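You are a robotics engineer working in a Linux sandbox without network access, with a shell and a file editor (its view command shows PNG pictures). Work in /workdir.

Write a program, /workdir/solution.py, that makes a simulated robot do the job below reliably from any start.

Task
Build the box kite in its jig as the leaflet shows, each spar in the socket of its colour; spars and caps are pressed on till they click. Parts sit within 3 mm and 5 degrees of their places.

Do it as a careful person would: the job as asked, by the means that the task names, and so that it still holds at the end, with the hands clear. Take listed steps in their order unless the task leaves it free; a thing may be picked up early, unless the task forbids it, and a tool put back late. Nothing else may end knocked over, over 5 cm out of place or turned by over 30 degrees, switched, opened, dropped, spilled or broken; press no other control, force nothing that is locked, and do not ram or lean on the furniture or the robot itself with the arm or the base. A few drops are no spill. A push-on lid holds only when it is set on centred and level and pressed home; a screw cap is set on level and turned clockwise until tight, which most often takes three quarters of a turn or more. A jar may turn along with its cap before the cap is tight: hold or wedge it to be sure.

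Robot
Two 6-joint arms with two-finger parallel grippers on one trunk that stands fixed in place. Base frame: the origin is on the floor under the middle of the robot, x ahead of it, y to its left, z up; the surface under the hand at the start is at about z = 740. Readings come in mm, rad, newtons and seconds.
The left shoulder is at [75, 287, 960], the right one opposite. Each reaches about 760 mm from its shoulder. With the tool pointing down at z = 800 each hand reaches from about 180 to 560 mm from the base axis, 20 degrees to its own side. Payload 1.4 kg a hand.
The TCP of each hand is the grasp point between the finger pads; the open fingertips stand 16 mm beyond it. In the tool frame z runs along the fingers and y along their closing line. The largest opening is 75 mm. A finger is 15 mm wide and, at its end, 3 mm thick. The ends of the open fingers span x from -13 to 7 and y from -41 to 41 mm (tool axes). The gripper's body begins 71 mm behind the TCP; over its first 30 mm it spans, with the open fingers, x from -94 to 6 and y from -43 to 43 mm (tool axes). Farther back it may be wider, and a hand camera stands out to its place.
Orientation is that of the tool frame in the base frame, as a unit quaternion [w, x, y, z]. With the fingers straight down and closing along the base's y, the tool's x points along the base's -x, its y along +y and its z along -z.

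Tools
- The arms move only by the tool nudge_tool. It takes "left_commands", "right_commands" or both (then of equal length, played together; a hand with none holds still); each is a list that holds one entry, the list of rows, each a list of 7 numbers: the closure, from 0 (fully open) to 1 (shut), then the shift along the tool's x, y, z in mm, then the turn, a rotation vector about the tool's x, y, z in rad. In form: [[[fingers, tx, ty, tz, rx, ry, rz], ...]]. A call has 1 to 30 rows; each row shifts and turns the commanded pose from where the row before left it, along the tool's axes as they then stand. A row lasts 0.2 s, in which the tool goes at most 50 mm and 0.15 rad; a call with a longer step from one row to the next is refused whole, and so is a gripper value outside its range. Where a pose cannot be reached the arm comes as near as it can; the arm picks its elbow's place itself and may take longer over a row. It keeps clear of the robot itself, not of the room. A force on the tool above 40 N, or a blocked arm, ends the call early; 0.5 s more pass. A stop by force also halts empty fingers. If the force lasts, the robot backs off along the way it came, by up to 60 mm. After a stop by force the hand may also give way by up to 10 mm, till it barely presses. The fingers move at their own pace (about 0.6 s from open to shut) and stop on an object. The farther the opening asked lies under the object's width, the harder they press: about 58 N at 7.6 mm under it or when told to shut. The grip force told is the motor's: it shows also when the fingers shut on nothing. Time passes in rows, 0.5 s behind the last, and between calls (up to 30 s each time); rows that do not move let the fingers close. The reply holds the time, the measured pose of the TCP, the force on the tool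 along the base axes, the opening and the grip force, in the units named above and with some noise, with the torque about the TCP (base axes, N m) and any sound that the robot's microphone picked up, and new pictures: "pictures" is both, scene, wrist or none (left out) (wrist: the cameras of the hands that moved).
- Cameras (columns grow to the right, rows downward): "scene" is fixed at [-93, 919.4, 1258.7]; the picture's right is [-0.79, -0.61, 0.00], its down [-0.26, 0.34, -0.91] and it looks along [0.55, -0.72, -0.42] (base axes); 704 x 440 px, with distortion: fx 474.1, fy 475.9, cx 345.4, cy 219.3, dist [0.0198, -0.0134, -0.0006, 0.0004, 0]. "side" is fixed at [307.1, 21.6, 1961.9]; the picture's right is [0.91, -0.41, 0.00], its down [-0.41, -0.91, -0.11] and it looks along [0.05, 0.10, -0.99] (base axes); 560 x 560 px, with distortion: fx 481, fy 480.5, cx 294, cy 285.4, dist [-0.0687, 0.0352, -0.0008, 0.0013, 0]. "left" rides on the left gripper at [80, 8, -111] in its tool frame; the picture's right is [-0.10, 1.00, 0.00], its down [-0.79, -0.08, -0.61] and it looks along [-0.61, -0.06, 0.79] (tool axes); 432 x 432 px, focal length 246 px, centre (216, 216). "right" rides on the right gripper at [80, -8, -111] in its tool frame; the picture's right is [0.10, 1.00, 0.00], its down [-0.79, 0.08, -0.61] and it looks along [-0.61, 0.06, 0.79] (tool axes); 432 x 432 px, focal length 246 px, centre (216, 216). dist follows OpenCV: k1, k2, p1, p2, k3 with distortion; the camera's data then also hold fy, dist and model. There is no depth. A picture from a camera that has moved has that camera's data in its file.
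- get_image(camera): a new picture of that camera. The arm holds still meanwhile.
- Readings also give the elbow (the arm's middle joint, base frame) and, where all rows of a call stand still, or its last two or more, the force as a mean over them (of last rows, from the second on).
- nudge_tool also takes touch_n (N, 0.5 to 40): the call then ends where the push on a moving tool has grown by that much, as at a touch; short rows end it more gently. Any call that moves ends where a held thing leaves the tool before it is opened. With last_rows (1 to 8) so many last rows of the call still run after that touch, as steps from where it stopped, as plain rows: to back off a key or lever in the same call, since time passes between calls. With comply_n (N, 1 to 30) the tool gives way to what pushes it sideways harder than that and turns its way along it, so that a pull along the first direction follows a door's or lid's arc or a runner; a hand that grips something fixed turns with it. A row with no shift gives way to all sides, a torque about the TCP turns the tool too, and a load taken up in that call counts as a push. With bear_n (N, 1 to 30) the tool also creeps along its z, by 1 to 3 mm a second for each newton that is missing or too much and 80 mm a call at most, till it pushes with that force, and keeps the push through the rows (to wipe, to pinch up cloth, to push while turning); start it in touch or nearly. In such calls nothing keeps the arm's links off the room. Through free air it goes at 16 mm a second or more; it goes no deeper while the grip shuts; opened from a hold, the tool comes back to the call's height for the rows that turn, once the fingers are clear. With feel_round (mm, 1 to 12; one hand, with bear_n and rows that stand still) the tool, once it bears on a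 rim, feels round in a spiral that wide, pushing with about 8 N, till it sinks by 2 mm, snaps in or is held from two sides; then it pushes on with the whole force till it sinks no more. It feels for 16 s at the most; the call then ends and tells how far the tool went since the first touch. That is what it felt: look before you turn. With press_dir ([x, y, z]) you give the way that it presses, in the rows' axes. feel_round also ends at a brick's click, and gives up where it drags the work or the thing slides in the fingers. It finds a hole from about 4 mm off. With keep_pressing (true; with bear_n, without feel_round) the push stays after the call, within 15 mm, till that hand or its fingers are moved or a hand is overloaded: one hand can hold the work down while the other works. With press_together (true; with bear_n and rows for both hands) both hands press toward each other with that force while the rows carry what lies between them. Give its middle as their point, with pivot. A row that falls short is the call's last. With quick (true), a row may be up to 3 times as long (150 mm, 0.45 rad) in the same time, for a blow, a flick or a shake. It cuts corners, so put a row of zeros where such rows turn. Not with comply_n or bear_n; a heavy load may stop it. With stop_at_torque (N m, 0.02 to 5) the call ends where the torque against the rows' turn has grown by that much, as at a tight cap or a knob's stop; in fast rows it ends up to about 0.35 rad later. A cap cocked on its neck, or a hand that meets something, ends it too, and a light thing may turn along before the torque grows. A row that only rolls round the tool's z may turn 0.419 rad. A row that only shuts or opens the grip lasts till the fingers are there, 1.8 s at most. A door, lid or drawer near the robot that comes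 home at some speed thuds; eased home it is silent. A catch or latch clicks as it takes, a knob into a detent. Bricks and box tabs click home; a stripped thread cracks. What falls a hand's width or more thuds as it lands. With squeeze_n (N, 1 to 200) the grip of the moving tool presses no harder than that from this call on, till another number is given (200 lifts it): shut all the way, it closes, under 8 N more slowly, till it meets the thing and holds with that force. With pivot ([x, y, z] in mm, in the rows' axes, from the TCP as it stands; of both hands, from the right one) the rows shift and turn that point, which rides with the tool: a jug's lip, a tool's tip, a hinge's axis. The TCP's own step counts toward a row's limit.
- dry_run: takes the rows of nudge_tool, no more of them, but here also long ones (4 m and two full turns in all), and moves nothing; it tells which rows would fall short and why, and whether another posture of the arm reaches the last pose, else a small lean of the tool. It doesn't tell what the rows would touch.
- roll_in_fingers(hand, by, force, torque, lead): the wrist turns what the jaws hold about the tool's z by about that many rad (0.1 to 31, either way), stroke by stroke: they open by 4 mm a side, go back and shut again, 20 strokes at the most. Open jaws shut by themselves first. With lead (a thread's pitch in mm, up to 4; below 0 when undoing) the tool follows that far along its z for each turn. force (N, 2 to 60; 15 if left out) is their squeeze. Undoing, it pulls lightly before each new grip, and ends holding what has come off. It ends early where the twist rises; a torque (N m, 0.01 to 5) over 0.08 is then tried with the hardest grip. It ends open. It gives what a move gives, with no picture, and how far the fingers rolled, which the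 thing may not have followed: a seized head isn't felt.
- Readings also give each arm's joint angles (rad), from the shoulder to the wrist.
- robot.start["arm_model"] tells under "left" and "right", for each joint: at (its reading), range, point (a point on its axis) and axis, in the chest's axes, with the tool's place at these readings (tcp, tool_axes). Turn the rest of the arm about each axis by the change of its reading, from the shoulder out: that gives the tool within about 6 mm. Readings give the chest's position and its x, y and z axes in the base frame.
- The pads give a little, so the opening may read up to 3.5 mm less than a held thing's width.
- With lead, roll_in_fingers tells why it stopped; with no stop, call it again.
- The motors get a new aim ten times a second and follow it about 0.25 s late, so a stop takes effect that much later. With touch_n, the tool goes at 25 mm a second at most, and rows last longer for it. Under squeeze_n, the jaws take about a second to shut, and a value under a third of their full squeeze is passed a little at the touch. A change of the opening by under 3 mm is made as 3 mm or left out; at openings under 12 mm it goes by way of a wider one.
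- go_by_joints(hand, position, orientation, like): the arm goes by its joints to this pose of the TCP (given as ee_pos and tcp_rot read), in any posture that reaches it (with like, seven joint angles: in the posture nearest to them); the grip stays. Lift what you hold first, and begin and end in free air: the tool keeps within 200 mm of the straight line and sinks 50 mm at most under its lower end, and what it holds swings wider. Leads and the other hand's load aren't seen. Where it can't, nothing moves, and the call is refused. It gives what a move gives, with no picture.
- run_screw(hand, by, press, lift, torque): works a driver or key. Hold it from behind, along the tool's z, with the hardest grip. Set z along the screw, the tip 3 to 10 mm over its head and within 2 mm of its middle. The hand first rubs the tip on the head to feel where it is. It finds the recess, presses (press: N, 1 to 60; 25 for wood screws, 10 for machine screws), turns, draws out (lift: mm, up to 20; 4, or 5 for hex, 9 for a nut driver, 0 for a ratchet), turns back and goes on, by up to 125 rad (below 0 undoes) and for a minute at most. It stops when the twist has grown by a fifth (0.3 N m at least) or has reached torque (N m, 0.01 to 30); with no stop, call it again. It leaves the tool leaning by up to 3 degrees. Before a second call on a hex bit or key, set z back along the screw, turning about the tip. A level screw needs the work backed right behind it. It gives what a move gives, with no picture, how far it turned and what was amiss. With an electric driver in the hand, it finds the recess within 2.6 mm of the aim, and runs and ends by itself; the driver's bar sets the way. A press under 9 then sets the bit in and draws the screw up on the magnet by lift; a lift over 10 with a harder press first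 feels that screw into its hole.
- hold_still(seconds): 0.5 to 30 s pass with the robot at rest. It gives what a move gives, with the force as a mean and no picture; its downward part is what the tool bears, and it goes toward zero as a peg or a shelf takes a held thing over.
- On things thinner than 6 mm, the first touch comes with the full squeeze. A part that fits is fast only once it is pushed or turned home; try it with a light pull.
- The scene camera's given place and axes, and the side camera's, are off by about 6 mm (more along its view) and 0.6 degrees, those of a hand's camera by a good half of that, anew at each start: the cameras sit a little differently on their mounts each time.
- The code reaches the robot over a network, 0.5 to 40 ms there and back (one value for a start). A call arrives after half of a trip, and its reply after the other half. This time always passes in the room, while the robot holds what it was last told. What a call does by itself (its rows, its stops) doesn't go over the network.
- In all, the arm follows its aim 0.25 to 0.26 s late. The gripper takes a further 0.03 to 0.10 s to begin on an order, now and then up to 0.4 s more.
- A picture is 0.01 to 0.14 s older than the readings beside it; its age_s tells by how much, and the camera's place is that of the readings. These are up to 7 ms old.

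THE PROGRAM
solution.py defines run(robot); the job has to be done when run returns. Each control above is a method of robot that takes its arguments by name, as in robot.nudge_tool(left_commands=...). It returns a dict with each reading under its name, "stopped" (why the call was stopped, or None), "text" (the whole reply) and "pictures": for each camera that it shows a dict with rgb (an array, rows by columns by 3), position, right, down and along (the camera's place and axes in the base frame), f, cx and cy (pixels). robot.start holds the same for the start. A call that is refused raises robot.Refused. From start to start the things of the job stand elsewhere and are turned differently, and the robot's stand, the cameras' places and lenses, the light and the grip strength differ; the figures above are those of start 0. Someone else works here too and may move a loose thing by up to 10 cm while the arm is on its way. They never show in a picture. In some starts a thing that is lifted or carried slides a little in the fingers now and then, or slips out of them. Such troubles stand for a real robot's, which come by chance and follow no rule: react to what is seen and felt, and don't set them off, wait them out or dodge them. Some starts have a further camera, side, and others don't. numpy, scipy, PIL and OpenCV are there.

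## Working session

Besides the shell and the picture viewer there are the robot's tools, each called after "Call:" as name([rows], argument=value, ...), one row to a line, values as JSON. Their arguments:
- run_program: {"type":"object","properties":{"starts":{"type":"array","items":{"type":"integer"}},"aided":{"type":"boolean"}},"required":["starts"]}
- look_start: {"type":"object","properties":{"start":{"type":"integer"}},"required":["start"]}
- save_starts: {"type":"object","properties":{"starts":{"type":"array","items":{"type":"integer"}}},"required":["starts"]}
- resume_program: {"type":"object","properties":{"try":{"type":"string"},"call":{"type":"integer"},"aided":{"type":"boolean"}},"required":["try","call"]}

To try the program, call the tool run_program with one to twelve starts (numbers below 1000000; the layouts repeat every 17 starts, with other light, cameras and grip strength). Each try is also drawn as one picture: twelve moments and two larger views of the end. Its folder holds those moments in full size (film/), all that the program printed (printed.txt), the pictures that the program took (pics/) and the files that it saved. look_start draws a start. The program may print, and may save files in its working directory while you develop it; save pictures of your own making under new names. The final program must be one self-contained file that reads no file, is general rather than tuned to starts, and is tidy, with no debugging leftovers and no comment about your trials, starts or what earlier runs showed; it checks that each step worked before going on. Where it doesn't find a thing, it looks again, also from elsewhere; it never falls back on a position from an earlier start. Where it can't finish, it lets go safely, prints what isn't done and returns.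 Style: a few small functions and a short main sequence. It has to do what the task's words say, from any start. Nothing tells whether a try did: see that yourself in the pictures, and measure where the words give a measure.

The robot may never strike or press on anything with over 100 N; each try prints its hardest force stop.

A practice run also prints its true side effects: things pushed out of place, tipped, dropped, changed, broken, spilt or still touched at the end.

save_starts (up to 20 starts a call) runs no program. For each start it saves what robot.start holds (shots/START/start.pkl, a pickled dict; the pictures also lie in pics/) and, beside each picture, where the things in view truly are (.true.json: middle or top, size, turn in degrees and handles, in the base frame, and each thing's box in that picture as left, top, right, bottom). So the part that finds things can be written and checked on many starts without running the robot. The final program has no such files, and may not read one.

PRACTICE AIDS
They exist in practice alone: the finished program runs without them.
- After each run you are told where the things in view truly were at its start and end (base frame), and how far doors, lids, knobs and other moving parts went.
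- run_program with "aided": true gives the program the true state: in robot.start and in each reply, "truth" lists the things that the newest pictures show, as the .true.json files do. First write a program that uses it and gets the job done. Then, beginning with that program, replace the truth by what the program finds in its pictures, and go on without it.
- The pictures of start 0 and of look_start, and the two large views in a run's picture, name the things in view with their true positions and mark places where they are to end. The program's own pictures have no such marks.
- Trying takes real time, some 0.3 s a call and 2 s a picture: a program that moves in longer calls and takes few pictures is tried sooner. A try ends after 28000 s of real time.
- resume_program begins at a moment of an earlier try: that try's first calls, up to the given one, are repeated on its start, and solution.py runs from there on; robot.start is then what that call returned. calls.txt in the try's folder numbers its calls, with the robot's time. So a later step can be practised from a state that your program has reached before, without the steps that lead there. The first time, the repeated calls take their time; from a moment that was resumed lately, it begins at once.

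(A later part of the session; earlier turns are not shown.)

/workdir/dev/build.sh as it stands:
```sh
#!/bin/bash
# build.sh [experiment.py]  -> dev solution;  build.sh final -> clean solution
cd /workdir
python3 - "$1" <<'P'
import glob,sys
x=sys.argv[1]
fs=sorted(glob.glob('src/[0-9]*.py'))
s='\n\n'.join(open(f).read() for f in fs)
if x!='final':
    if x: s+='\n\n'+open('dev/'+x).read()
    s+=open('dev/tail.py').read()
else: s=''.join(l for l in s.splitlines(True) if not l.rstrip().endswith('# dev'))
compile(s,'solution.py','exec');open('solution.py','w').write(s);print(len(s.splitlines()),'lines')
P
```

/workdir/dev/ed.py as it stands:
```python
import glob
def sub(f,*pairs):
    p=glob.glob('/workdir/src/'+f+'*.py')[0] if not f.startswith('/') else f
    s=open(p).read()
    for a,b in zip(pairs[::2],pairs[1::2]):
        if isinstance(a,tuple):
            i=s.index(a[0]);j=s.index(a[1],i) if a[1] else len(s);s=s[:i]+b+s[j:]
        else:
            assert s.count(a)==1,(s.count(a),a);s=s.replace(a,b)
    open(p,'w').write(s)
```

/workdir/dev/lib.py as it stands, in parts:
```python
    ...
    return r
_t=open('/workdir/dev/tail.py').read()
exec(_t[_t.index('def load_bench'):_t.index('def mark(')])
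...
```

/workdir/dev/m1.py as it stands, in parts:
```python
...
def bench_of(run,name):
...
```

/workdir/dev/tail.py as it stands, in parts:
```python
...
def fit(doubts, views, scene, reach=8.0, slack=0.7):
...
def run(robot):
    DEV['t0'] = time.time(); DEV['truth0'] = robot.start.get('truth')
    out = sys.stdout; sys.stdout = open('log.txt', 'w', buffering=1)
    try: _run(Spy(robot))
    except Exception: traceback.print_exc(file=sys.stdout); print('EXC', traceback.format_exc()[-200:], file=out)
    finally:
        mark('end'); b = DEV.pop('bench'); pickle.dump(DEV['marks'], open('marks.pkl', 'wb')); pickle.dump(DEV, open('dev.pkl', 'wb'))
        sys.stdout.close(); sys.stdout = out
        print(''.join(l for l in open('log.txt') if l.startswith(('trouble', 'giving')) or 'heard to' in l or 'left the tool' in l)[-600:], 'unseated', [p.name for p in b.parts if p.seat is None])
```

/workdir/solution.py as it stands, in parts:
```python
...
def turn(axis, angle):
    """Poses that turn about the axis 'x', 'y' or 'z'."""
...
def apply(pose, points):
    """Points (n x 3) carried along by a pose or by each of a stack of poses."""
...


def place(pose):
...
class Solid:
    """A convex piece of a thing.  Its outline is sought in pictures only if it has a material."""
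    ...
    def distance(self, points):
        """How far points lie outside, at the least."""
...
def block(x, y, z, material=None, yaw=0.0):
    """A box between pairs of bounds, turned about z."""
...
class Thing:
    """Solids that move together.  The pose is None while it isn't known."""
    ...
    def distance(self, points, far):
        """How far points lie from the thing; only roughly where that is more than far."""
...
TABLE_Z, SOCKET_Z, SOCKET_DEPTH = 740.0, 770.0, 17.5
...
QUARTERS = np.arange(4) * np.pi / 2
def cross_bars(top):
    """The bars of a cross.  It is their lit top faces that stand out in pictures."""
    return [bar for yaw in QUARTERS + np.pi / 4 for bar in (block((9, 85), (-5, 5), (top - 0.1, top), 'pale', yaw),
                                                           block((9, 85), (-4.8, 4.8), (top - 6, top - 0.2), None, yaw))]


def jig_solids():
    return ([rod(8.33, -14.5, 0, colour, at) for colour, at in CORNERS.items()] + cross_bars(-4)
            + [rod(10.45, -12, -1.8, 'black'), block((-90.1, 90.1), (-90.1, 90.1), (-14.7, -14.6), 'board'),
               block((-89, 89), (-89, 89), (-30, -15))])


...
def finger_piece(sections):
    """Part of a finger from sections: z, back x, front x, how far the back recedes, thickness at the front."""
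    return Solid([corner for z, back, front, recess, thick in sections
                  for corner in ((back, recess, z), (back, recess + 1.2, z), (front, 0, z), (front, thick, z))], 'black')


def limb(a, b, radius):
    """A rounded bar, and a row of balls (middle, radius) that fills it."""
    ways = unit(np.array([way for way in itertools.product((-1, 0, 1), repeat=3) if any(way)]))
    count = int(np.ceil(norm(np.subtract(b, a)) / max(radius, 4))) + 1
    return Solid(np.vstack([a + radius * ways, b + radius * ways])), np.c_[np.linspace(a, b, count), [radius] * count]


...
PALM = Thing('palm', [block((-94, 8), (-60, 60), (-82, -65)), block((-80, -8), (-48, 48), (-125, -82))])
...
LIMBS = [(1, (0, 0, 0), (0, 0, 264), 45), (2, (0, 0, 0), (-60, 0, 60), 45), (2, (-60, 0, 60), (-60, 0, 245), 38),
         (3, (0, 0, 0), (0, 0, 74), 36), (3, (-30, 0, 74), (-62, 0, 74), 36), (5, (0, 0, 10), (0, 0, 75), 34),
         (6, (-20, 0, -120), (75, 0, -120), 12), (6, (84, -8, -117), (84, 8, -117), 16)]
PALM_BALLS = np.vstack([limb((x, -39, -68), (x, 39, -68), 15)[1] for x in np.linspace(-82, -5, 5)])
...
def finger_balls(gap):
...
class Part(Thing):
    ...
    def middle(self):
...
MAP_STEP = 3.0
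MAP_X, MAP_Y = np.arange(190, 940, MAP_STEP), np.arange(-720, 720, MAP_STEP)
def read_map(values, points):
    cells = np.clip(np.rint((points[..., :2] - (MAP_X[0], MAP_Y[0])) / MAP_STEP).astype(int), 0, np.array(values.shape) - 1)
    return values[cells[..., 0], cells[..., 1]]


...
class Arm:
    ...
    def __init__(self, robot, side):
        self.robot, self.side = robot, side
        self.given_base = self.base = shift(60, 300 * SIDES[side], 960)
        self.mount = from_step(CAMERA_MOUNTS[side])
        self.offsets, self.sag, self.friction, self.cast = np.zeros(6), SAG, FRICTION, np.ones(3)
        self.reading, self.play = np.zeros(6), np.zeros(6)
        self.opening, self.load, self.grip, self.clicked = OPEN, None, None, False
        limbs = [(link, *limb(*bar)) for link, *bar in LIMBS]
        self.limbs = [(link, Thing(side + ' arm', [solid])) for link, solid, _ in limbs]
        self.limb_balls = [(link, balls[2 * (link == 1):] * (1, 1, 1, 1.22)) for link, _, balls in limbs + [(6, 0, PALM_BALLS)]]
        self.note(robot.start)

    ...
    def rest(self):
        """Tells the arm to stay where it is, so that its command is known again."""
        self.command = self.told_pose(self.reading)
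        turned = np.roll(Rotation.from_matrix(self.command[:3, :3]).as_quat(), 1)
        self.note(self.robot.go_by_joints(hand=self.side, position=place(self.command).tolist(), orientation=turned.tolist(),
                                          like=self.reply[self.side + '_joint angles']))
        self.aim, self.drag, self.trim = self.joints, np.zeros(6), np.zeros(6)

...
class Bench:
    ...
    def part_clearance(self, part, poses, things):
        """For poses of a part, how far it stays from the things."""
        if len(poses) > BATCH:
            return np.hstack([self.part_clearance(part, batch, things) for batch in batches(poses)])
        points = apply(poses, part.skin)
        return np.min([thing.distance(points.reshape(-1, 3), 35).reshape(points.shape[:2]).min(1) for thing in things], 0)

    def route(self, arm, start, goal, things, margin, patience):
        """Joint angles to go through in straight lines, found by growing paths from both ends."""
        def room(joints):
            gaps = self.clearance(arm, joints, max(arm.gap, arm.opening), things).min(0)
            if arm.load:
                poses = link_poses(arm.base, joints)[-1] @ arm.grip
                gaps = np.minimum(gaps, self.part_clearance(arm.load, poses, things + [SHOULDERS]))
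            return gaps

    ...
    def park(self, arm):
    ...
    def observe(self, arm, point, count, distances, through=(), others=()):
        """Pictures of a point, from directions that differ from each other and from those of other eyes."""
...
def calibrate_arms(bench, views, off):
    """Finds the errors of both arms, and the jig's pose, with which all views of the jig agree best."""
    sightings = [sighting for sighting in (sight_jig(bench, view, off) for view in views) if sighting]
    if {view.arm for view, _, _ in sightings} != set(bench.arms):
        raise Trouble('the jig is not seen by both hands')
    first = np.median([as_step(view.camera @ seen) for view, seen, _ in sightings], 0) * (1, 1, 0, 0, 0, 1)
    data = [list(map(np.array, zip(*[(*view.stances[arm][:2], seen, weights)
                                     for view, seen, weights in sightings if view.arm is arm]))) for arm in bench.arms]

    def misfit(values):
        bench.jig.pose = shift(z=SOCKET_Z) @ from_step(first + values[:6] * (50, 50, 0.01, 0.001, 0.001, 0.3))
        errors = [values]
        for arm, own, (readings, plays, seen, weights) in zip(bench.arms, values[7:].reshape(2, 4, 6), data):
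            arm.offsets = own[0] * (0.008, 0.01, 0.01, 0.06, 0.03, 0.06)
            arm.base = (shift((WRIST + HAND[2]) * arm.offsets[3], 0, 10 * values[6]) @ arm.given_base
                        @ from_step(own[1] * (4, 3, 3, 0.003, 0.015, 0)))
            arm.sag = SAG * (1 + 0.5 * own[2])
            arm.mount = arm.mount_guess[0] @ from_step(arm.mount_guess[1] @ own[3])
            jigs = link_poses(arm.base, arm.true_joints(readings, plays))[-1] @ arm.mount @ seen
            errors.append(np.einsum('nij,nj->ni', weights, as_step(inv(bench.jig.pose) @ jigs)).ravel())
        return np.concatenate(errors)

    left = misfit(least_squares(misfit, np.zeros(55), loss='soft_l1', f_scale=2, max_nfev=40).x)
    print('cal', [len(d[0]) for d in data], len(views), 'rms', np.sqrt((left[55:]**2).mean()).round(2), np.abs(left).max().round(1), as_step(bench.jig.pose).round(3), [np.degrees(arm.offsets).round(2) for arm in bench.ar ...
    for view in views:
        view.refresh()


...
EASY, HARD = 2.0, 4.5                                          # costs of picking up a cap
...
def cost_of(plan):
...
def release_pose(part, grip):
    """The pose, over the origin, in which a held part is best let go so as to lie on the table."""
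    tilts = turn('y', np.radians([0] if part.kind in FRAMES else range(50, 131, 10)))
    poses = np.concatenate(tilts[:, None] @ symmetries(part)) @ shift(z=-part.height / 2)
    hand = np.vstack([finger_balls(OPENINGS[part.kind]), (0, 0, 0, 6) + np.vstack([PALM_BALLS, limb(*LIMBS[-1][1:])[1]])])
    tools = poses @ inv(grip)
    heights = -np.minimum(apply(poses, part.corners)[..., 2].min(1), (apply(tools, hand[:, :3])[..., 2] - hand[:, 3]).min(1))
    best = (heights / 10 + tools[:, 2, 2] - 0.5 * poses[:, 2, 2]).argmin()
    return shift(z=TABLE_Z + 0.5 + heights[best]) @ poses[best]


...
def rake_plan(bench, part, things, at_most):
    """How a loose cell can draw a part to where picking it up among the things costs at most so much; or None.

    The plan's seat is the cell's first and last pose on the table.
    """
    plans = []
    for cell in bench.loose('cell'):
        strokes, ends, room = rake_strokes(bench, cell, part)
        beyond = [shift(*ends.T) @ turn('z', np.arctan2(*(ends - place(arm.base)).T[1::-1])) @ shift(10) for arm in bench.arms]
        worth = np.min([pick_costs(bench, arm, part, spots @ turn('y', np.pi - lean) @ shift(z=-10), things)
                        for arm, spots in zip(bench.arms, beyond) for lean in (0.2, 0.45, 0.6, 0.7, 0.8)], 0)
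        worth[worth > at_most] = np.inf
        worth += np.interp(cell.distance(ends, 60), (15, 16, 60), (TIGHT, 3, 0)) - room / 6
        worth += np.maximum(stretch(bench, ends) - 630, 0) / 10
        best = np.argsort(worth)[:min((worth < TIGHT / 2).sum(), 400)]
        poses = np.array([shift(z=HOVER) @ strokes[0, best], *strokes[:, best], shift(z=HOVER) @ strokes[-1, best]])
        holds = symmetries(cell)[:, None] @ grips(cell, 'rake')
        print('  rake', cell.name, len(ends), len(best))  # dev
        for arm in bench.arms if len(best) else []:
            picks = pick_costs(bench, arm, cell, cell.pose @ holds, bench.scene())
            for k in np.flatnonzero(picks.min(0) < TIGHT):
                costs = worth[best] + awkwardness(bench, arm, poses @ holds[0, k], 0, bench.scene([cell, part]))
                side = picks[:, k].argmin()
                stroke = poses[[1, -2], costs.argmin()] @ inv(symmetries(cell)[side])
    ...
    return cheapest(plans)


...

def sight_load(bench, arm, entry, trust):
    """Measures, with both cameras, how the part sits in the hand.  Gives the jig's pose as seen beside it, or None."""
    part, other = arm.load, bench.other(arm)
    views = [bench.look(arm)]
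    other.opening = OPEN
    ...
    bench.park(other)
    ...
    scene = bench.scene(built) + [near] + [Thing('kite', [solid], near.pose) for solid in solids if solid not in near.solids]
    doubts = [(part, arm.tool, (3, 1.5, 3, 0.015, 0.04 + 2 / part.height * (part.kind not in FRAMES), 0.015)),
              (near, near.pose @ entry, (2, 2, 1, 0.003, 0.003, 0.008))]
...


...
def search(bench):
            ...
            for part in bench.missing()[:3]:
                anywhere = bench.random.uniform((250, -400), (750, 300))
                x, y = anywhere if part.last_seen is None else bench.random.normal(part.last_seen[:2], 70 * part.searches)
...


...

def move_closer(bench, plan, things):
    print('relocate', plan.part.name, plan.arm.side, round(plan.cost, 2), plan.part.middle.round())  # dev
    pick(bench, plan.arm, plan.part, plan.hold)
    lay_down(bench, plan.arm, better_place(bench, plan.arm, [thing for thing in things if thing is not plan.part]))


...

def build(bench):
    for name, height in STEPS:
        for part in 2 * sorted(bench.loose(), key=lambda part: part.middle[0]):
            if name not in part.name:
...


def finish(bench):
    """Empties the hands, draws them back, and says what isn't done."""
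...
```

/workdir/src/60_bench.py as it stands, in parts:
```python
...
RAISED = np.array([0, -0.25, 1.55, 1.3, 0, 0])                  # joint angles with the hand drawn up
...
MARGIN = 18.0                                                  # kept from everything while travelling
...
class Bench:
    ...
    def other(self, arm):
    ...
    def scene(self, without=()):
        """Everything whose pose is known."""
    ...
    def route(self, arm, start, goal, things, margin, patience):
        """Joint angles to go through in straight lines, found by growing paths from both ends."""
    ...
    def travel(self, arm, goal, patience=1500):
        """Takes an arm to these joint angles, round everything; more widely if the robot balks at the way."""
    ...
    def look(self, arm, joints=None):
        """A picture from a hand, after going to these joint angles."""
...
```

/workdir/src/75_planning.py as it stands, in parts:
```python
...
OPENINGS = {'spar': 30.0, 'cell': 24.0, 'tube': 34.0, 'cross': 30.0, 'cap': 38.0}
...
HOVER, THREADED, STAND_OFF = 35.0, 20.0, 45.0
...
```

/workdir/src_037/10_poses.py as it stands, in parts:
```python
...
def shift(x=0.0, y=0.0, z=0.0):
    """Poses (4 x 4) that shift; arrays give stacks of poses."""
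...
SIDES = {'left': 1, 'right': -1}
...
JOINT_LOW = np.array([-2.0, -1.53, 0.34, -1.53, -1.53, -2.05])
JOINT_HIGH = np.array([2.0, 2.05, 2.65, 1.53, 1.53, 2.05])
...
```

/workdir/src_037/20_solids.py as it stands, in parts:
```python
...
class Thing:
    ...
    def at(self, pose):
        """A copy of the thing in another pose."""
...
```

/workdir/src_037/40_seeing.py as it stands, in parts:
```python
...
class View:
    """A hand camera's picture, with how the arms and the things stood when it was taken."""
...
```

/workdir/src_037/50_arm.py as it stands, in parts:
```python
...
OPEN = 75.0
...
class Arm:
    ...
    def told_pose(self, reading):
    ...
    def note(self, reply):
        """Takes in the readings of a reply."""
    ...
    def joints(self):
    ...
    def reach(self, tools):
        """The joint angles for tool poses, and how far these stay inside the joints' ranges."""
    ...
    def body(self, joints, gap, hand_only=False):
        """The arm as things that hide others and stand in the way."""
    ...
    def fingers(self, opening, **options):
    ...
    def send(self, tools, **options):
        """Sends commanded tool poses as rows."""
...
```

View /workdir/runs/038_start71/film.png

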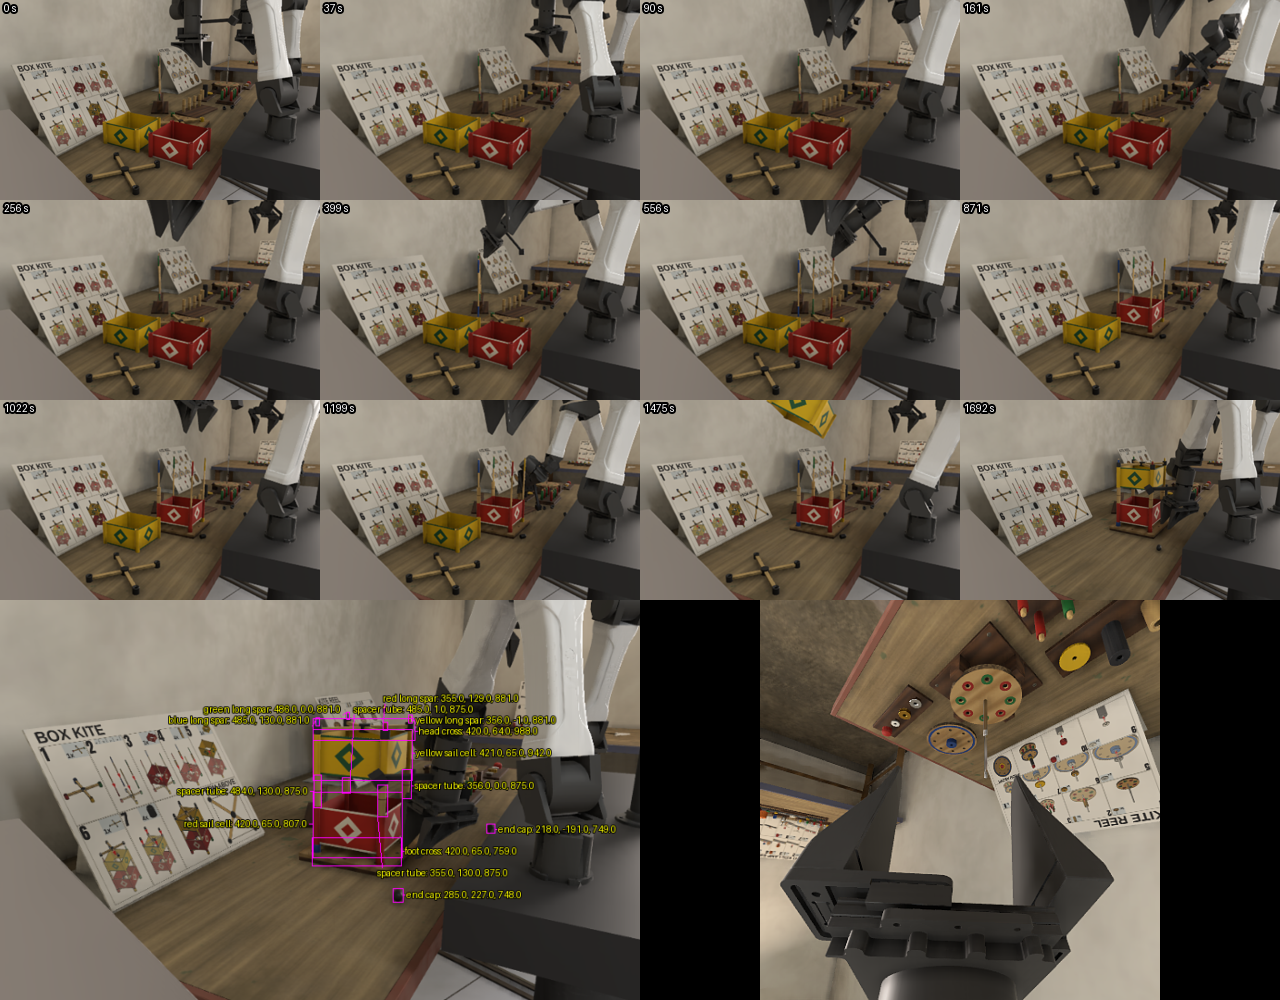

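```bash
cd /workdir/dev; grep -n "opening\|\.look(" ../src/*.py | cut -c1-170; grep -h -A6 "^cap " ../runs/03[378]_*/log.txt | grep -A2 "lifted" | grep sight | sed 's/kite.*rel/rel/' | awk '{print}' | python3 -c "
import sys,re
import numpy as np
R=[]
for l in sys.stdin:
    v=[float(x) for x in re.findall(r'-?\d+\.?\d*',l)]
    if len(v)>=20: R.append(v)
R=np.array(R);print(R.shape)
for r in R[(abs(R[:,5])>5)|(R[:,18]>5)|(R[:,7]<.45)]: print('grip',r[1:7],'sup',r[7],r[8],'true tilt',r[18])
"
```

```text
../src/45_search.py:69:        patches = ndimage.label(ndimage.binary_opening(((likes - 0.5) * weights).sum(0) > 0.2, np.ones((5, 5))))[0]
../src/45_search.py:77:        strange = ndimage.binary_opening(ndimage.binary_fill_holes(strange), np.ones((11, 11)))
../src/50_arm.py:23:        self.opening, self.load, self.grip, self.clicked = OPEN, None, None, False
../src/50_arm.py:119:    def fingers(self, opening, **options):
../src/50_arm.py:120:        self.opening = opening
../src/50_arm.py:138:                rows.append([float(1 - self.opening / OPEN), *as_step(inv(self.command) @ between).tolist()])
../src/60_bench.py:75:            gaps = self.clearance(arm, joints, max(arm.gap, arm.opening), things).min(0)
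../src/60_bench.py:163:                views.append(self.look(arm))
../src/65_calibrate.py:14:        arm.opening, sign = OPEN, SIDES[arm.side]
../src/65_calibrate.py:21:                views.append(bench.look(arm, joints[clear][0]))
../src/65_calibrate.py:94:        views.append(bench.look(arm, chosen.pop(travel_length(np.array(chosen), arm.joints).argmin())))
../src/80_handling.py:10:    arm.opening, tool = OPENINGS[part.kind], part.pose @ hold @ shift(z=-STAND_OFF)
../src/80_handling.py:12:    views.append(bench.look(arm, arm.reach(tool)[0]))
../src/80_handling.py:100:    views = [bench.look(arm)]
../src/80_handling.py:101:    other.opening = OPEN
../src/80_handling.py:186:        eye.opening, seen = OPEN, part.at(part.pose)
../src/80_handling.py:200:    arm.opening = OPEN
../src/80_handling.py:237:        print('  raking', st(arm.tool @ arm.grip)); bench.look(arm); tr('cell'); tr('end cap')  # dev
(120, 20)
grip [-0.5 -0.2 -2.2 -0.   6.9 -0.1] sup 0.74 43.0 true tilt 1.0
grip [ 1.4 -0.3  0.3  0.  -5.7 -0.2] sup 0.52 35.0 true tilt 2.0
grip [ 0.7 -0.8  1.1  0.1  5.2 -0.1] sup 0.64 46.0 true tilt 2.0
grip [ 1.8 -0.6 -0.5 -0.2 -5.7  0.3] sup 0.84 54.0 true tilt 2.0
grip [-0.4 -0.   1.8  0.1 -8.1  0.2] sup 0.69 54.0 true tilt 1.0
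grip [ 1.  -0.3  1.9 -0.1 -7.2  0.3] sup 0.74 50.0 true tilt 8.0
grip [ 0.5  0.3  1.7  0.1 -5.1  0. ] sup 0.66 58.0 true tilt 7.0
grip [-4.2 -0.6  1.8  0.  13.1 -0.3] sup 0.58 43.0 true tilt 3.0
grip [  3.3  -0.3  -1.    0.  -11.2   0.1] sup 0.64 41.0 true tilt 11.0
grip [ 1.8  0.1 -0.9  0.  -9.1 -0. ] sup 0.58 38.0 true tilt 1.0
grip [-0.8  0.2 -0.5  0.1  1.2 -0.2] sup 0.49 41.0 true tilt 8.0
grip [-9.7  1.4  3.3 -0.1 61.9 -0.1] sup 0.53 46.0 true tilt 2.0
grip [  1.3  -0.4  -1.7   0.  -13.2  -0.9] sup 0.6 52.0 true tilt 3.0
```

```bash
cd /workdir/dev; grep -l "no longer in the hand\|left the tool" ../runs/0[23]*/log.txt; python3 - <<'P'
from ed import sub
sub('50', "def fingers(self, opening, **options):", "def fingers(self, opening):", "self.send([self.command] * 3, **options)", "self.send([self.command] * 3)",
 "def follow(self, path, forces=(0, 0, 0), **options):","def follow(self, path, forces=(0, 0, 0)):",
 "self.send(self.told_pose(np.clip(commands, JOINT_LOW, JOINT_HIGH)), **options)","self.send(self.told_pose(np.clip(commands, JOINT_LOW, JOINT_HIGH)))")
sub('60', "max(arm.gap, arm.opening), things)", "arm.gap, things)",
'''        """Joint angles to go through in straight lines, found by growing paths from both ends."""
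''','''        """Joint angles to go through in straight lines, found by growing paths from both ends.

        The margin shrinks as the search goes on.
        """
''',
"""            near, far = trees[attempt % 2], trees[1 - attempt % 2]
""","""            margin -= 0.007
            near, far = trees[attempt % 2], trees[1 - attempt % 2]
""",
("    def look(self", "    def viewpoints"),
'''    def look(self, arm):
        arm.send([arm.command], pictures='wrist')
        self.other(arm).note(arm.reply)
        return View(arm, arm.reply['pictures'][arm.side], self.arms)

    def look_from(self, arm, joints, **how):
        """A picture from an empty hand, after going to these joint angles and opening the fingers there."""
        self.travel(arm, joints, **how)
        if arm.opening < OPEN:
            arm.fingers(OPEN)
        return self.look(arm)

''',
"""                self.travel(arm, goal, patience=25)
                views.append(self.look(arm))
""","""                views.append(self.look_from(arm, goal, patience=25))
""")
sub('65', "arm.opening, sign = OPEN, SIDES[arm.side]", "sign = SIDES[arm.side]",
"""                views.append(bench.look(arm, joints[clear][0]))
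""", """                with contextlib.suppress(NoWay):
                    views.append(bench.look_from(arm, joints[clear][0]))
""",
"bench.look(arm, chosen.pop(", "bench.look_from(arm, chosen.pop(")
sub('80', "arm.opening, tool = OPENINGS[part.kind], part.pose @ hold @ shift(z=-STAND_OFF)", "tool, unturned = part.pose @ hold @ shift(z=-STAND_OFF), shift(*-part.middle) @ part.pose",
"    unturned = shift(*-part.middle) @ part.pose\n", "",
"    views.append(bench.look(arm, arm.reach(tool)[0]))\n", "    arm.fingers(OPENINGS[part.kind])\n    bench.travel(arm, arm.reach(tool)[0])\n    views.append(bench.look(arm))\n",
"    other.opening = OPEN\n", "",
"eye.opening, seen = OPEN, part.at(part.pose)", "seen = part.at(part.pose)",
"    arm.opening = OPEN\n", "")
P
cat > n2.py <<'P'
from m1 import *
b=bench_of('038_start71','end')
a=b.arms[0];o=b.other(a);things=b.scene()+o.body(o.joints,o.gap)
goal=RAISED+(0.9,0,0,0,0,0)
for g in (38,75):
    a.gap=g
    for k in range(5):
        t=time.time()
        try: r=len(b.route(a,a.joints,goal,things,MARGIN,1500))
        except NoWay: r=None
        print(g,r,'%.1f'%(time.time()-t))
P
python3 n2.py
```

```text
../runs/029_start11/log.txt
38 3 0.6
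38 4 0.8
38 4 0.9
38 4 0.7
38 4 0.3
75 4 3.6
75 4 4.0
75 3 3.8
75 5 5.2
75 4 4.4
```

```bash
cd /workdir/dev; python3 - <<'P'
import glob,re
import numpy as np
for f in sorted(glob.glob('../runs/03[0-8]_*/log.txt')):
    cur=None
    for l in open(f):
        m=re.match(r'^((\w+ )?(spar|cell|tube|cross|cap)) (left|right)',l)
        if m: cur=m.group(1)
        if l.startswith('  sight') and cur!='cap':
            v=[float(x) for x in re.findall(r'-?\d+\.?\d*',l)]
            if np.linalg.norm(v[4:7])>2.5 or abs(v[3])>3: print(f[8:20],cur,v[1:8])
        if l.startswith('trouble') and 'cap' not in l: print(f[8:20],l.strip())
P
grep -B6 -A6 "no longer\|left the tool" ../runs/029_start11/log.txt | cut -c1-200 | head -40
```

```text
033_start18/ trouble: the right arm was stopped
033_start18/ trouble: the green spar does not go on
033_start18/ trouble: there is no place to lay the green spar
033_start18/ trouble: the red spar does not go on
033_start18/ trouble: there is no place to lay the red spar
033_start18/ trouble: there is no place to lay the red spar
033_start18/ trouble: there is no place to lay the red spar
033_start18/ trouble: there is no place to lay the red spar
033_start18/ trouble: there is no place to lay the red spar
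033_start21/ yellow spar [1.2, 0.0, -3.6, -0.3, -0.3, -0.5, 0.8]
033_start23/ green spar [2.4, 1.0, -3.8, 0.2, -0.3, 0.2, 0.95]
033_start23/ trouble: the yellow cell is not seen in its place
033_start23/ trouble: the right arm does not reach that far
033_start24/ trouble: the yellow cell is not seen in its place
033_start24/ yellow spar [0.6, 0.2, -4.7, -0.4, -0.6, -0.5, 0.91]
033_start24/ tube [1.6, 0.3, -5.0, -0.1, -0.6, 0.1, 0.76]
033_start26/ trouble: the tube is not seen in its place
033_start26/ yellow cell [2.4, -0.8, 1.6, 0.6, -3.6, -0.1, 0.6]
033_start30/ trouble: the red cell is not seen in its place
033_start30/ trouble: the right arm was stopped
033_start30/ trouble: the tube is not seen in its place
033_start30/ trouble: the right arm was stopped
033_start31/ blue spar [-0.9, 0.6, 0.6, 0.1, 3.3, -0.1, 0.87]
033_start31/ trouble: the yellow cell is not seen in its place
033_start33/ red cell [2.6, -0.4, 4.7, 0.3, -2.8, -0.6, 0.62]
037_start18/ red cell [3.5, 0.1, 0.0, 0.1, -2.7, 0.1, 0.69]
037_start20/ trouble: the left arm finds no free way
037_start20/ trouble: the left arm finds no free way
037_start21/ green spar [-2.9, 0.5, -3.3, -0.7, -0.1, -0.4, 0.9]
037_start39/ trouble: the cross is not seen in its place
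038_start60/ green spar [0.3, 0.4, -3.4, 0.4, -0.0, 0.6, 0.87]
038_start60/ trouble: the tube is not seen in its place
038_start67/ red spar [-1.6, 0.5, -0.8, -0.6, 3.7, -0.3, 0.85]
038_start71/ trouble: the left arm finds no free way
038_start71/ trouble: the left arm finds no free way
038_start71/ trouble: the left arm finds no free way
038_start71/ trouble: the left arm finds no free way
038_start71/ trouble: the left arm finds no free way
038_start71/ trouble: the left arm finds no free way
038_start71/ trouble: the left arm finds no free way
038_start71/ trouble: the left arm finds no free way
038_start71/ trouble: the left arm finds no free way
038_start71/ trouble: the left arm finds no free way
038_start71/ trouble: the left arm finds no free way
038_start71/ trouble: the left arm finds no free way
038_start71/ trouble: the left arm finds no free way
038_start74/ green spar [-0.4, -0.2, -3.1, -0.1, 0.1, -0.3, 0.92]
038_start74/ yellow spar [-1.9, -0.0, -0.3, -0.2, 2.9, -0.2, 0.93]
  down 0.0 [ 1.3 -1.8  0.8]
  confirm 2 [ 0.  -1.  -1.4] 0.59 848 ([470.0, 64.0, 943.0], 0, -180.0)
MARK yellow cell 10 call 526 wall 1579 cpu 104
cross left -3.48 [420. 468. 747.] [  0.   0. 210.] [-24.  24.  16.] 30.0
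  relook [-0.9 -0.3  1.5] [ 0.  0. -0.] 0.79 698 [-1.1 -0.4  1.6] 0.79 355
  at [-4.8  1.9  3.6  0.  -0.7  0.2] gap 9.0 [-3.7  1.4  3.3  0.3 -0.4  0.2] lifted 9.0
  [536] stopped in row 8 (left hand): the held thing left the tool; the commanded pose is now the measured one
STOP stopped in row 8 (left hand): the held thing left the tool; the commanded pose is now the measured one
trouble: the left arm was stopped
  find cross 1 [(0.78, [421, 474, 747])]
cross left -3.47 [421. 474. 747.] [  0.   0. 210.] [-24.  24.  16.] 30.0
  relook [-1.2 -0.2  1.6] [ 0.  -0.  -0.1] 0.78 678 [-1.  -0.1  1.5] 0.78 355
  at [-0.  -0.1  1.  -0.1 -0.1  0.3] gap 9.0 [ 2.  -1.   0.   0.3  0.2  0.1] lifted 9.0
  sight 3 grip [-1.2 -0.6  0.8 -0.2 -0.1 -0.2] 0.59 909 kite [ 0.7 -1.1  0.8 -0.1 -0.1 -0.1] 0.56 1478 rel [-0.7  0.7 14.4  0.3  0.6  0.4] true ([469.0, 65.0, 1033.0], 1, 0.0)
```

```bash
cd /workdir; dev/build.sh final; python3 -m pyflakes solution.py 2>&1 | head; awk 'length>120 {print FILENAME": "FNR": "length": "$0}' solution.py; grep -n "print(\|DEV\|mark(\|open(\|truth" solution.py; python3 - <<'P'
import ast,re,collections
s=open('solution.py').read();t=ast.parse(s)
words=collections.Counter(re.findall(r'[A-Za-z_]\w*',s))
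for n in ast.walk(t):
    if isinstance(n,(ast.FunctionDef,ast.ClassDef)) and words[n.name]<2: print('unused',n.name)
    if isinstance(n,ast.Name) and isinstance(n.ctx,ast.Store) and words[n.id]<2: print('unused',n.id)
    if isinstance(n,ast.Attribute) and isinstance(n.ctx,ast.Store) and words[n.attr]<2: print('unused attr',n.attr)
for f in ast.walk(t):
    if isinstance(f,ast.FunctionDef):
        st={n.id for n in ast.walk(f) if isinstance(n,ast.Name) and isinstance(n.ctx,ast.Store)}|{a.arg for a in f.args.args}
        ld={n.id for n in ast.walk(f) if isinstance(n,ast.Name) and isinstance(n.ctx,ast.Load)}
        u=st-ld-{'_','self'}
        if u: print(f.name,u)
        if f.end_lineno-f.lineno>28: print('long',f.name,f.end_lineno-f.lineno)
P
```

```text
1693 lines
python3.13: No module named pyflakes
solution.py: 259: 121:                                                            block((9, 85), (-4.8, 4.8), (top - 6, top - 0.2), None, yaw))]
solution.py: 302: 121:                   for corner in ((back, recess, z), (back, recess + 1.2, z), (front, 0, z), (front, thick, z))], 'black')
solution.py: 502: 124:     cells = np.clip(np.rint((points[..., :2] - (MAP_X[0], MAP_Y[0])) / MAP_STEP).astype(int), 0, np.array(values.shape) - 1)
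solution.py: 527: 121:                                                flags=cv2.INTER_LINEAR | cv2.WARP_INVERSE_MAP) for image in (like, clear))
solution.py: 611: 128:         self.limb_balls = [(link, balls[2 * (link == 1):] * (1, 1, 1, 1.22)) for link, _, balls in limbs + [(6, 0, PALM_BALLS)]]
solution.py: 711: 125:         self.note(self.robot.go_by_joints(hand=self.side, position=place(self.command).tolist(), orientation=turned.tolist(),
solution.py: 804: 122:         return np.min([thing.distance(points.reshape(-1, 3), 35).reshape(points.shape[:2]).min(1) for thing in things], 0)
solution.py: 1060: 121:             if missing and support > least and all(part in missing or norm(part.middle - middle) > 12 for part in parts):
solution.py: 1088: 122:             fit([(holder, holder.pose, (4, 4, 0.5, 0.001, 0.001, 0.05))], views, bench.scene([bench.furniture.get(name)]))
solution.py: 1255: 122:     hand = np.vstack([finger_balls(OPENINGS[part.kind]), (0, 0, 0, 6) + np.vstack([PALM_BALLS, limb(*LIMBS[-1][1:])[1]])])
solution.py: 1257: 125:     heights = -np.minimum(apply(poses, part.corners)[..., 2].min(1), (apply(tools, hand[:, :3])[..., 2] - hand[:, 3]).min(1))
solution.py: 1313: 127:         beyond = [shift(*ends.T) @ turn('z', np.arctan2(*(ends - place(arm.base)).T[1::-1])) @ shift(10) for arm in bench.arms]
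solution.py: 1352: 121:     poses = np.array([part.pose, shift(*part.middle) @ unturned])          # the fingers turn a cap a little as they shut
solution.py: 1425: 125:     views += bench.observe(other, place(bench.jig.pose @ entry) + (0, 0, 9), 2, (200, 460), [part], [place(views[0].camera)])
solution.py: 1431: 125:     scene = bench.scene(built) + [near] + [Thing('kite', [solid], near.pose) for solid in solids if solid not in near.solids]
solution.py: 1443: 121:     """Pushes down, ever harder, till something clicks or the force is reached.  Tells how far it stayed over its aim."""
solution.py: 1573: 122:                 x, y = anywhere if part.last_seen is None else bench.random.normal(part.last_seen[:2], 70 * part.searches)
solution.py: 1618: 121:     if part.kind == 'cap' and min(later, cost_of(now)) > HARD and (plan := rake_plan(bench, part, lasting, later - 2.5)):
1662:            print('trouble:', trouble)
1681:            print('not done: a %s is not built in' % part.name)
1683:            print('not done: a %s was not heard to click' % part.name)
1692:        print('giving up:', trouble)
unused run
long fit 38
calibrate_arms {'left'}
distance {'far'}
hides {'grow', 'eye'}
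long route 38
```

```bash
cd /workdir/dev; python3 - <<'P'
from ed import sub
sub('30', ("    return [bar for yaw in QUARTERS", "\n\n\ndef jig_solids"),
"""    return [block((9, 85), (-half, half), heights, material, yaw) for yaw in QUARTERS + np.pi / 4
            for half, heights, material in ((5, (top - 0.1, top), 'pale'), (4.8, (top - 6, top - 0.2), None))]""",
("    return Solid([corner for z, back", "\n\n\ndef limb"),
"""    corners = [((back, recess, z), (back, recess + 1.2, z), (front, 0, z), (front, thick, z))
               for z, back, front, recess, thick in sections]
    return Solid(np.concatenate(corners), 'black')""")
sub('45', ("    cells = np.clip(np.rint(", "    return values[cells"),
"""    cells = np.rint((points[..., :2] - (MAP_X[0], MAP_Y[0])) / MAP_STEP).astype(int)
    cells = np.clip(cells, 0, np.array(values.shape) - 1)
""",
"""                                               flags=cv2.INTER_LINEAR | cv2.WARP_INVERSE_MAP) for image in (like, clear))
""",
"""                                               flags=cv2.INTER_LINEAR | cv2.WARP_INVERSE_MAP)
                           for image in (like, clear))
""")
sub('50', ("        self.limb_balls = [", "        self.note(robot.start)"),
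"""        self.limb_balls = [(link, balls[2 * (link == 1):] * (1, 1, 1, 1.22))
                           for link, _, balls in limbs + [(6, PALM, PALM_BALLS)]]
""",
("        self.note(self.robot.go_by_joints(", "        self.aim, self.drag, self.trim = self.joints"),
"""        self.note(self.robot.go_by_joints(hand=self.side, position=place(self.command).tolist(),
                                          orientation=turned.tolist(), like=self.reply[self.side + '_joint angles']))
""")
sub('60', ("        points = apply(poses, part.skin)", "    def route"),
"""        points = apply(poses, part.skin)
        gaps = [thing.distance(points.reshape(-1, 3), 35).reshape(points.shape[:2]).min(1) for thing in things]
        return np.min(gaps, 0)

""")
sub('65', "    left = misfit(least_squares(misfit, np.zeros(55), loss='soft_l1', f_scale=2, max_nfev=40).x)\n",
"    best = least_squares(assume, np.zeros(55), loss='soft_l1', f_scale=2, max_nfev=40)\n    assume(best.x)\n    left = best.fun  # dev\n",
"    def misfit(values):\n", '    def assume(values):\n        """Gives the jig and the arms these errors, and tells what is then left unexplained."""\n')
sub('70', "            if missing and support > least and all(part in missing or norm(part.middle - middle) > 12 for part in parts):\n",
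"""            unclaimed = all(part in missing or norm(part.middle - middle) > 12 for part in parts)
            if missing and support > least and unclaimed:
""",
"""            fit([(holder, holder.pose, (4, 4, 0.5, 0.001, 0.001, 0.05))], views, bench.scene([bench.furniture.get(name)]))
""",
"""            fit([(holder, holder.pose, (4, 4, 0.5, 0.001, 0.001, 0.05))], views,
                bench.scene([bench.furniture.get(name)]))
""")
sub('75', ("    hand = np.vstack([finger_balls(OPENINGS", "    best = (heights / 10"),
"""    palm_and_camera = np.vstack([PALM_BALLS, limb(*LIMBS[-1][1:])[1]]) + (0, 0, 0, 6)
    tools, hand = poses @ inv(grip), np.vstack([finger_balls(OPENINGS[part.kind]), palm_and_camera])
    heights = -np.minimum(apply(poses, part.corners)[..., 2].min(1),
                          (apply(tools, hand[:, :3])[..., 2] - hand[:, 3]).min(1))
""",
("        beyond = [shift(*ends.T)", "        worth = np.min([pick_costs"),
"""        beyond = [shift(*ends.T) @ turn('z', np.arctan2(*(ends - place(arm.base)).T[1::-1])) @ shift(10)
                  for arm in bench.arms]
""")
sub('80', "unturned])          # the fingers turn a cap a little as they shut", "unturned])      # the fingers turn a cap a little as they shut",
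("    part, other = arm.load, bench.other(arm)\n", "    doubts = [(part, arm.tool"),
"""    part, other, point = arm.load, bench.other(arm), place(bench.jig.pose @ entry) + (0, 0, 9)
    views = [bench.look(arm)]
    views += bench.observe(other, point, 2, (200, 460), [part], [place(views[0].camera)])
    bench.park(other)
    near, scene = kite_round(bench, entry[2, 3])
""",
"def sight_load(", '''def kite_round(bench, height):
    """What is built round this height over the sockets, as one thing; and the scene with that thing in it."""
    built = [bench.jig] + [part for part in bench.parts if part.seat is not None]
    solids = [Solid(apply(inv(bench.jig.pose) @ thing.pose, solid.corners), solid.material)
              for thing in built for solid in thing.solids]
    near = Thing('kite', [solid for solid in solids if abs(solid.middle[2] - height) < 75], bench.jig.pose)
    rest = [Thing('kite', [solid], near.pose) for solid in solids if solid not in near.solids]
    return near, bench.scene(built) + [near] + rest


def sight_load(''',
"Pushes down, ever harder, till something clicks or the force is reached.  Tells how far it stayed over its aim.",
"Pushes down, ever harder, till something clicks or the force is reached.  Tells how far over its aim it ends.")
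sub('90', """                x, y = anywhere if part.last_seen is None else bench.random.normal(part.last_seen[:2], 70 * part.searches)
                views += bench.observe(arm, np.array([x, y, TABLE_Z + 20]), 3, (250, 500), bench.parts + [bench.jig])
""", """                if part.last_seen is not None:
                    x, y = bench.random.normal(part.last_seen[:2], 70 * part.searches)
                views += bench.observe(arm, np.array([x, y, TABLE_Z + 20]), 3, (250, 500), bench.parts + [bench.jig])
""", "anywhere = bench.random", "x, y = bench.random",
"    if part.kind == 'cap' and min(later, cost_of(now)) > HARD and (plan := rake_plan(bench, part, lasting, later - 2.5)):\n",
"    out_of_reach = part.kind == 'cap' and min(later, cost_of(now)) > HARD\n    if out_of_reach and (plan := rake_plan(bench, part, lasting, later - 2.5)):\n",
"""        print('giving up:', trouble)
    finish(bench)""", """        print('giving up:', trouble)
    finally:
        finish(bench)""",
"print('trouble:', trouble)", "print('trying again:', trouble)",
"def move_closer(bench, plan, things):\n", 'def move_closer(bench, plan, things):\n    """Lays a part where it is easy to take, clear of these things."""\n',
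"def build(bench):\n", 'def build(bench):\n    """Goes through the leaflet\'s steps; before each, the parts for later steps are kept within reach."""\n')
sub('/workdir/dev/tail.py', "('trouble', 'giving')", "('trying', 'giving')")
P
cd ..; dev/build.sh final; awk 'length>120 {print FILENAME": "FNR": "length": "$0}' solution.py; sed -n '/handling a part/,$p' solution.py | head -60
```

```text
1715 lines
# ---------------------------------------------------------------- handling a part

HARDEST_PRESS = 27                                             # N
CLICKING = ('spar', 'cap')


def approach(bench, arm, part, hold):
    """Brings the hand before a part and makes sure, from three sides, that it still lies as it did."""
    bench.park(bench.other(arm))
    tool, unturned = part.pose @ hold @ shift(z=-STAND_OFF), shift(*-part.middle) @ part.pose
    views = bench.observe(arm, place(part.pose @ hold), 2, (190, 400), [part], [place(tool @ arm.mount)])
    arm.fingers(OPENINGS[part.kind])
    bench.travel(arm, arm.reach(tool)[0])
    views.append(bench.look(arm))
    locate(bench, part, views, 10.0)
    overall, strictness = part.support, 0.85**min(len(part.failed_picks) - 1, 2)
    fit([(part, shift(*part.middle), (0.7, 0.7, 0.7, 0.003, 0.003, 0.003))], views[-1:], bench.scene(), 4, 0.3)
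    if overall < 0.53 * strictness or (part.support < 0.4 * strictness**3 and part.sighted > 15):
        part.lose()
        raise Trouble('the %s is not seen in its place' % part.name)
    poses = np.array([part.pose, shift(*part.middle) @ unturned])      # the fingers turn a cap a little as they shut
    costs = pick_costs(bench, arm, part, poses @ hold, bench.scene()) + (0, 0.2 if part.kind == 'cap' else np.inf)
    if norm(as_step(inv(tool) @ part.pose @ hold)[3:]) > 0.3 or np.isinf(costs.min()):
        raise Trouble('the %s lies otherwise than it seemed' % part.name)
    part.pose = poses[costs.argmin()]


def take_hold(arm, part, hold):
    """Shuts the fingers on the part before them.  Tells whether they hold it as they should."""
    for attempt in range(2):
        tool = part.pose @ hold
        arm.home_in(tool, tool[:3, 2], (0, 0, 0), 2.2, 7.5)
        early = arm.tool[2, 3] - tool[2, 3]
        if attempt or early < 3 or part.middle[2] > SOCKET_Z:
            break
        part.pose = shift(z=min(early, 5)) @ part.pose         # the fingertips have felt how high the table is
    if norm(place(arm.tool) - place(tool)) > 6.5:
        return False
    arm.fingers(0)
    arm.grip = shift(y=-(inv(arm.tool) @ tool)[1, 3]) @ inv(arm.tool) @ part.pose
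    return max(WIDTHS[part.kind] - 4, EMPTY) < arm.gap < WIDTHS[part.kind] + 1.5 + 14 * abs(hold[2, 1])


def draw_out(arm, part):
    """Lifts the gripped part; upright if it stands, or it would jam in its stand.  Tells whether it came freely."""
    waist, axis = shift(*apply(part.pose, (0, 0, 24))[0]), part.pose[:3, 2]
    righting = from_step([0, 0, 0, *np.cross(axis, (0, 0, 1)) * (axis[2] > 0.97)])
    arm.load, tool = part, waist @ righting @ inv(waist) @ part.pose @ inv(arm.grip)
    for height in np.linspace(0, LIFTS[part.kind], 5):
        arm.move(shift(z=height) @ tool, 4)
        if arm.tool[2, 3] < tool[2, 3] + height - 14:
            arm.move(tool, 4)
            return False
    return True


def let_go(arm, part, tool):
    """Opens the fingers gently and draws the hand back from this pose, or else up."""
    arm.load = None
    for wider in (4, 4, OPEN, OPEN):
```

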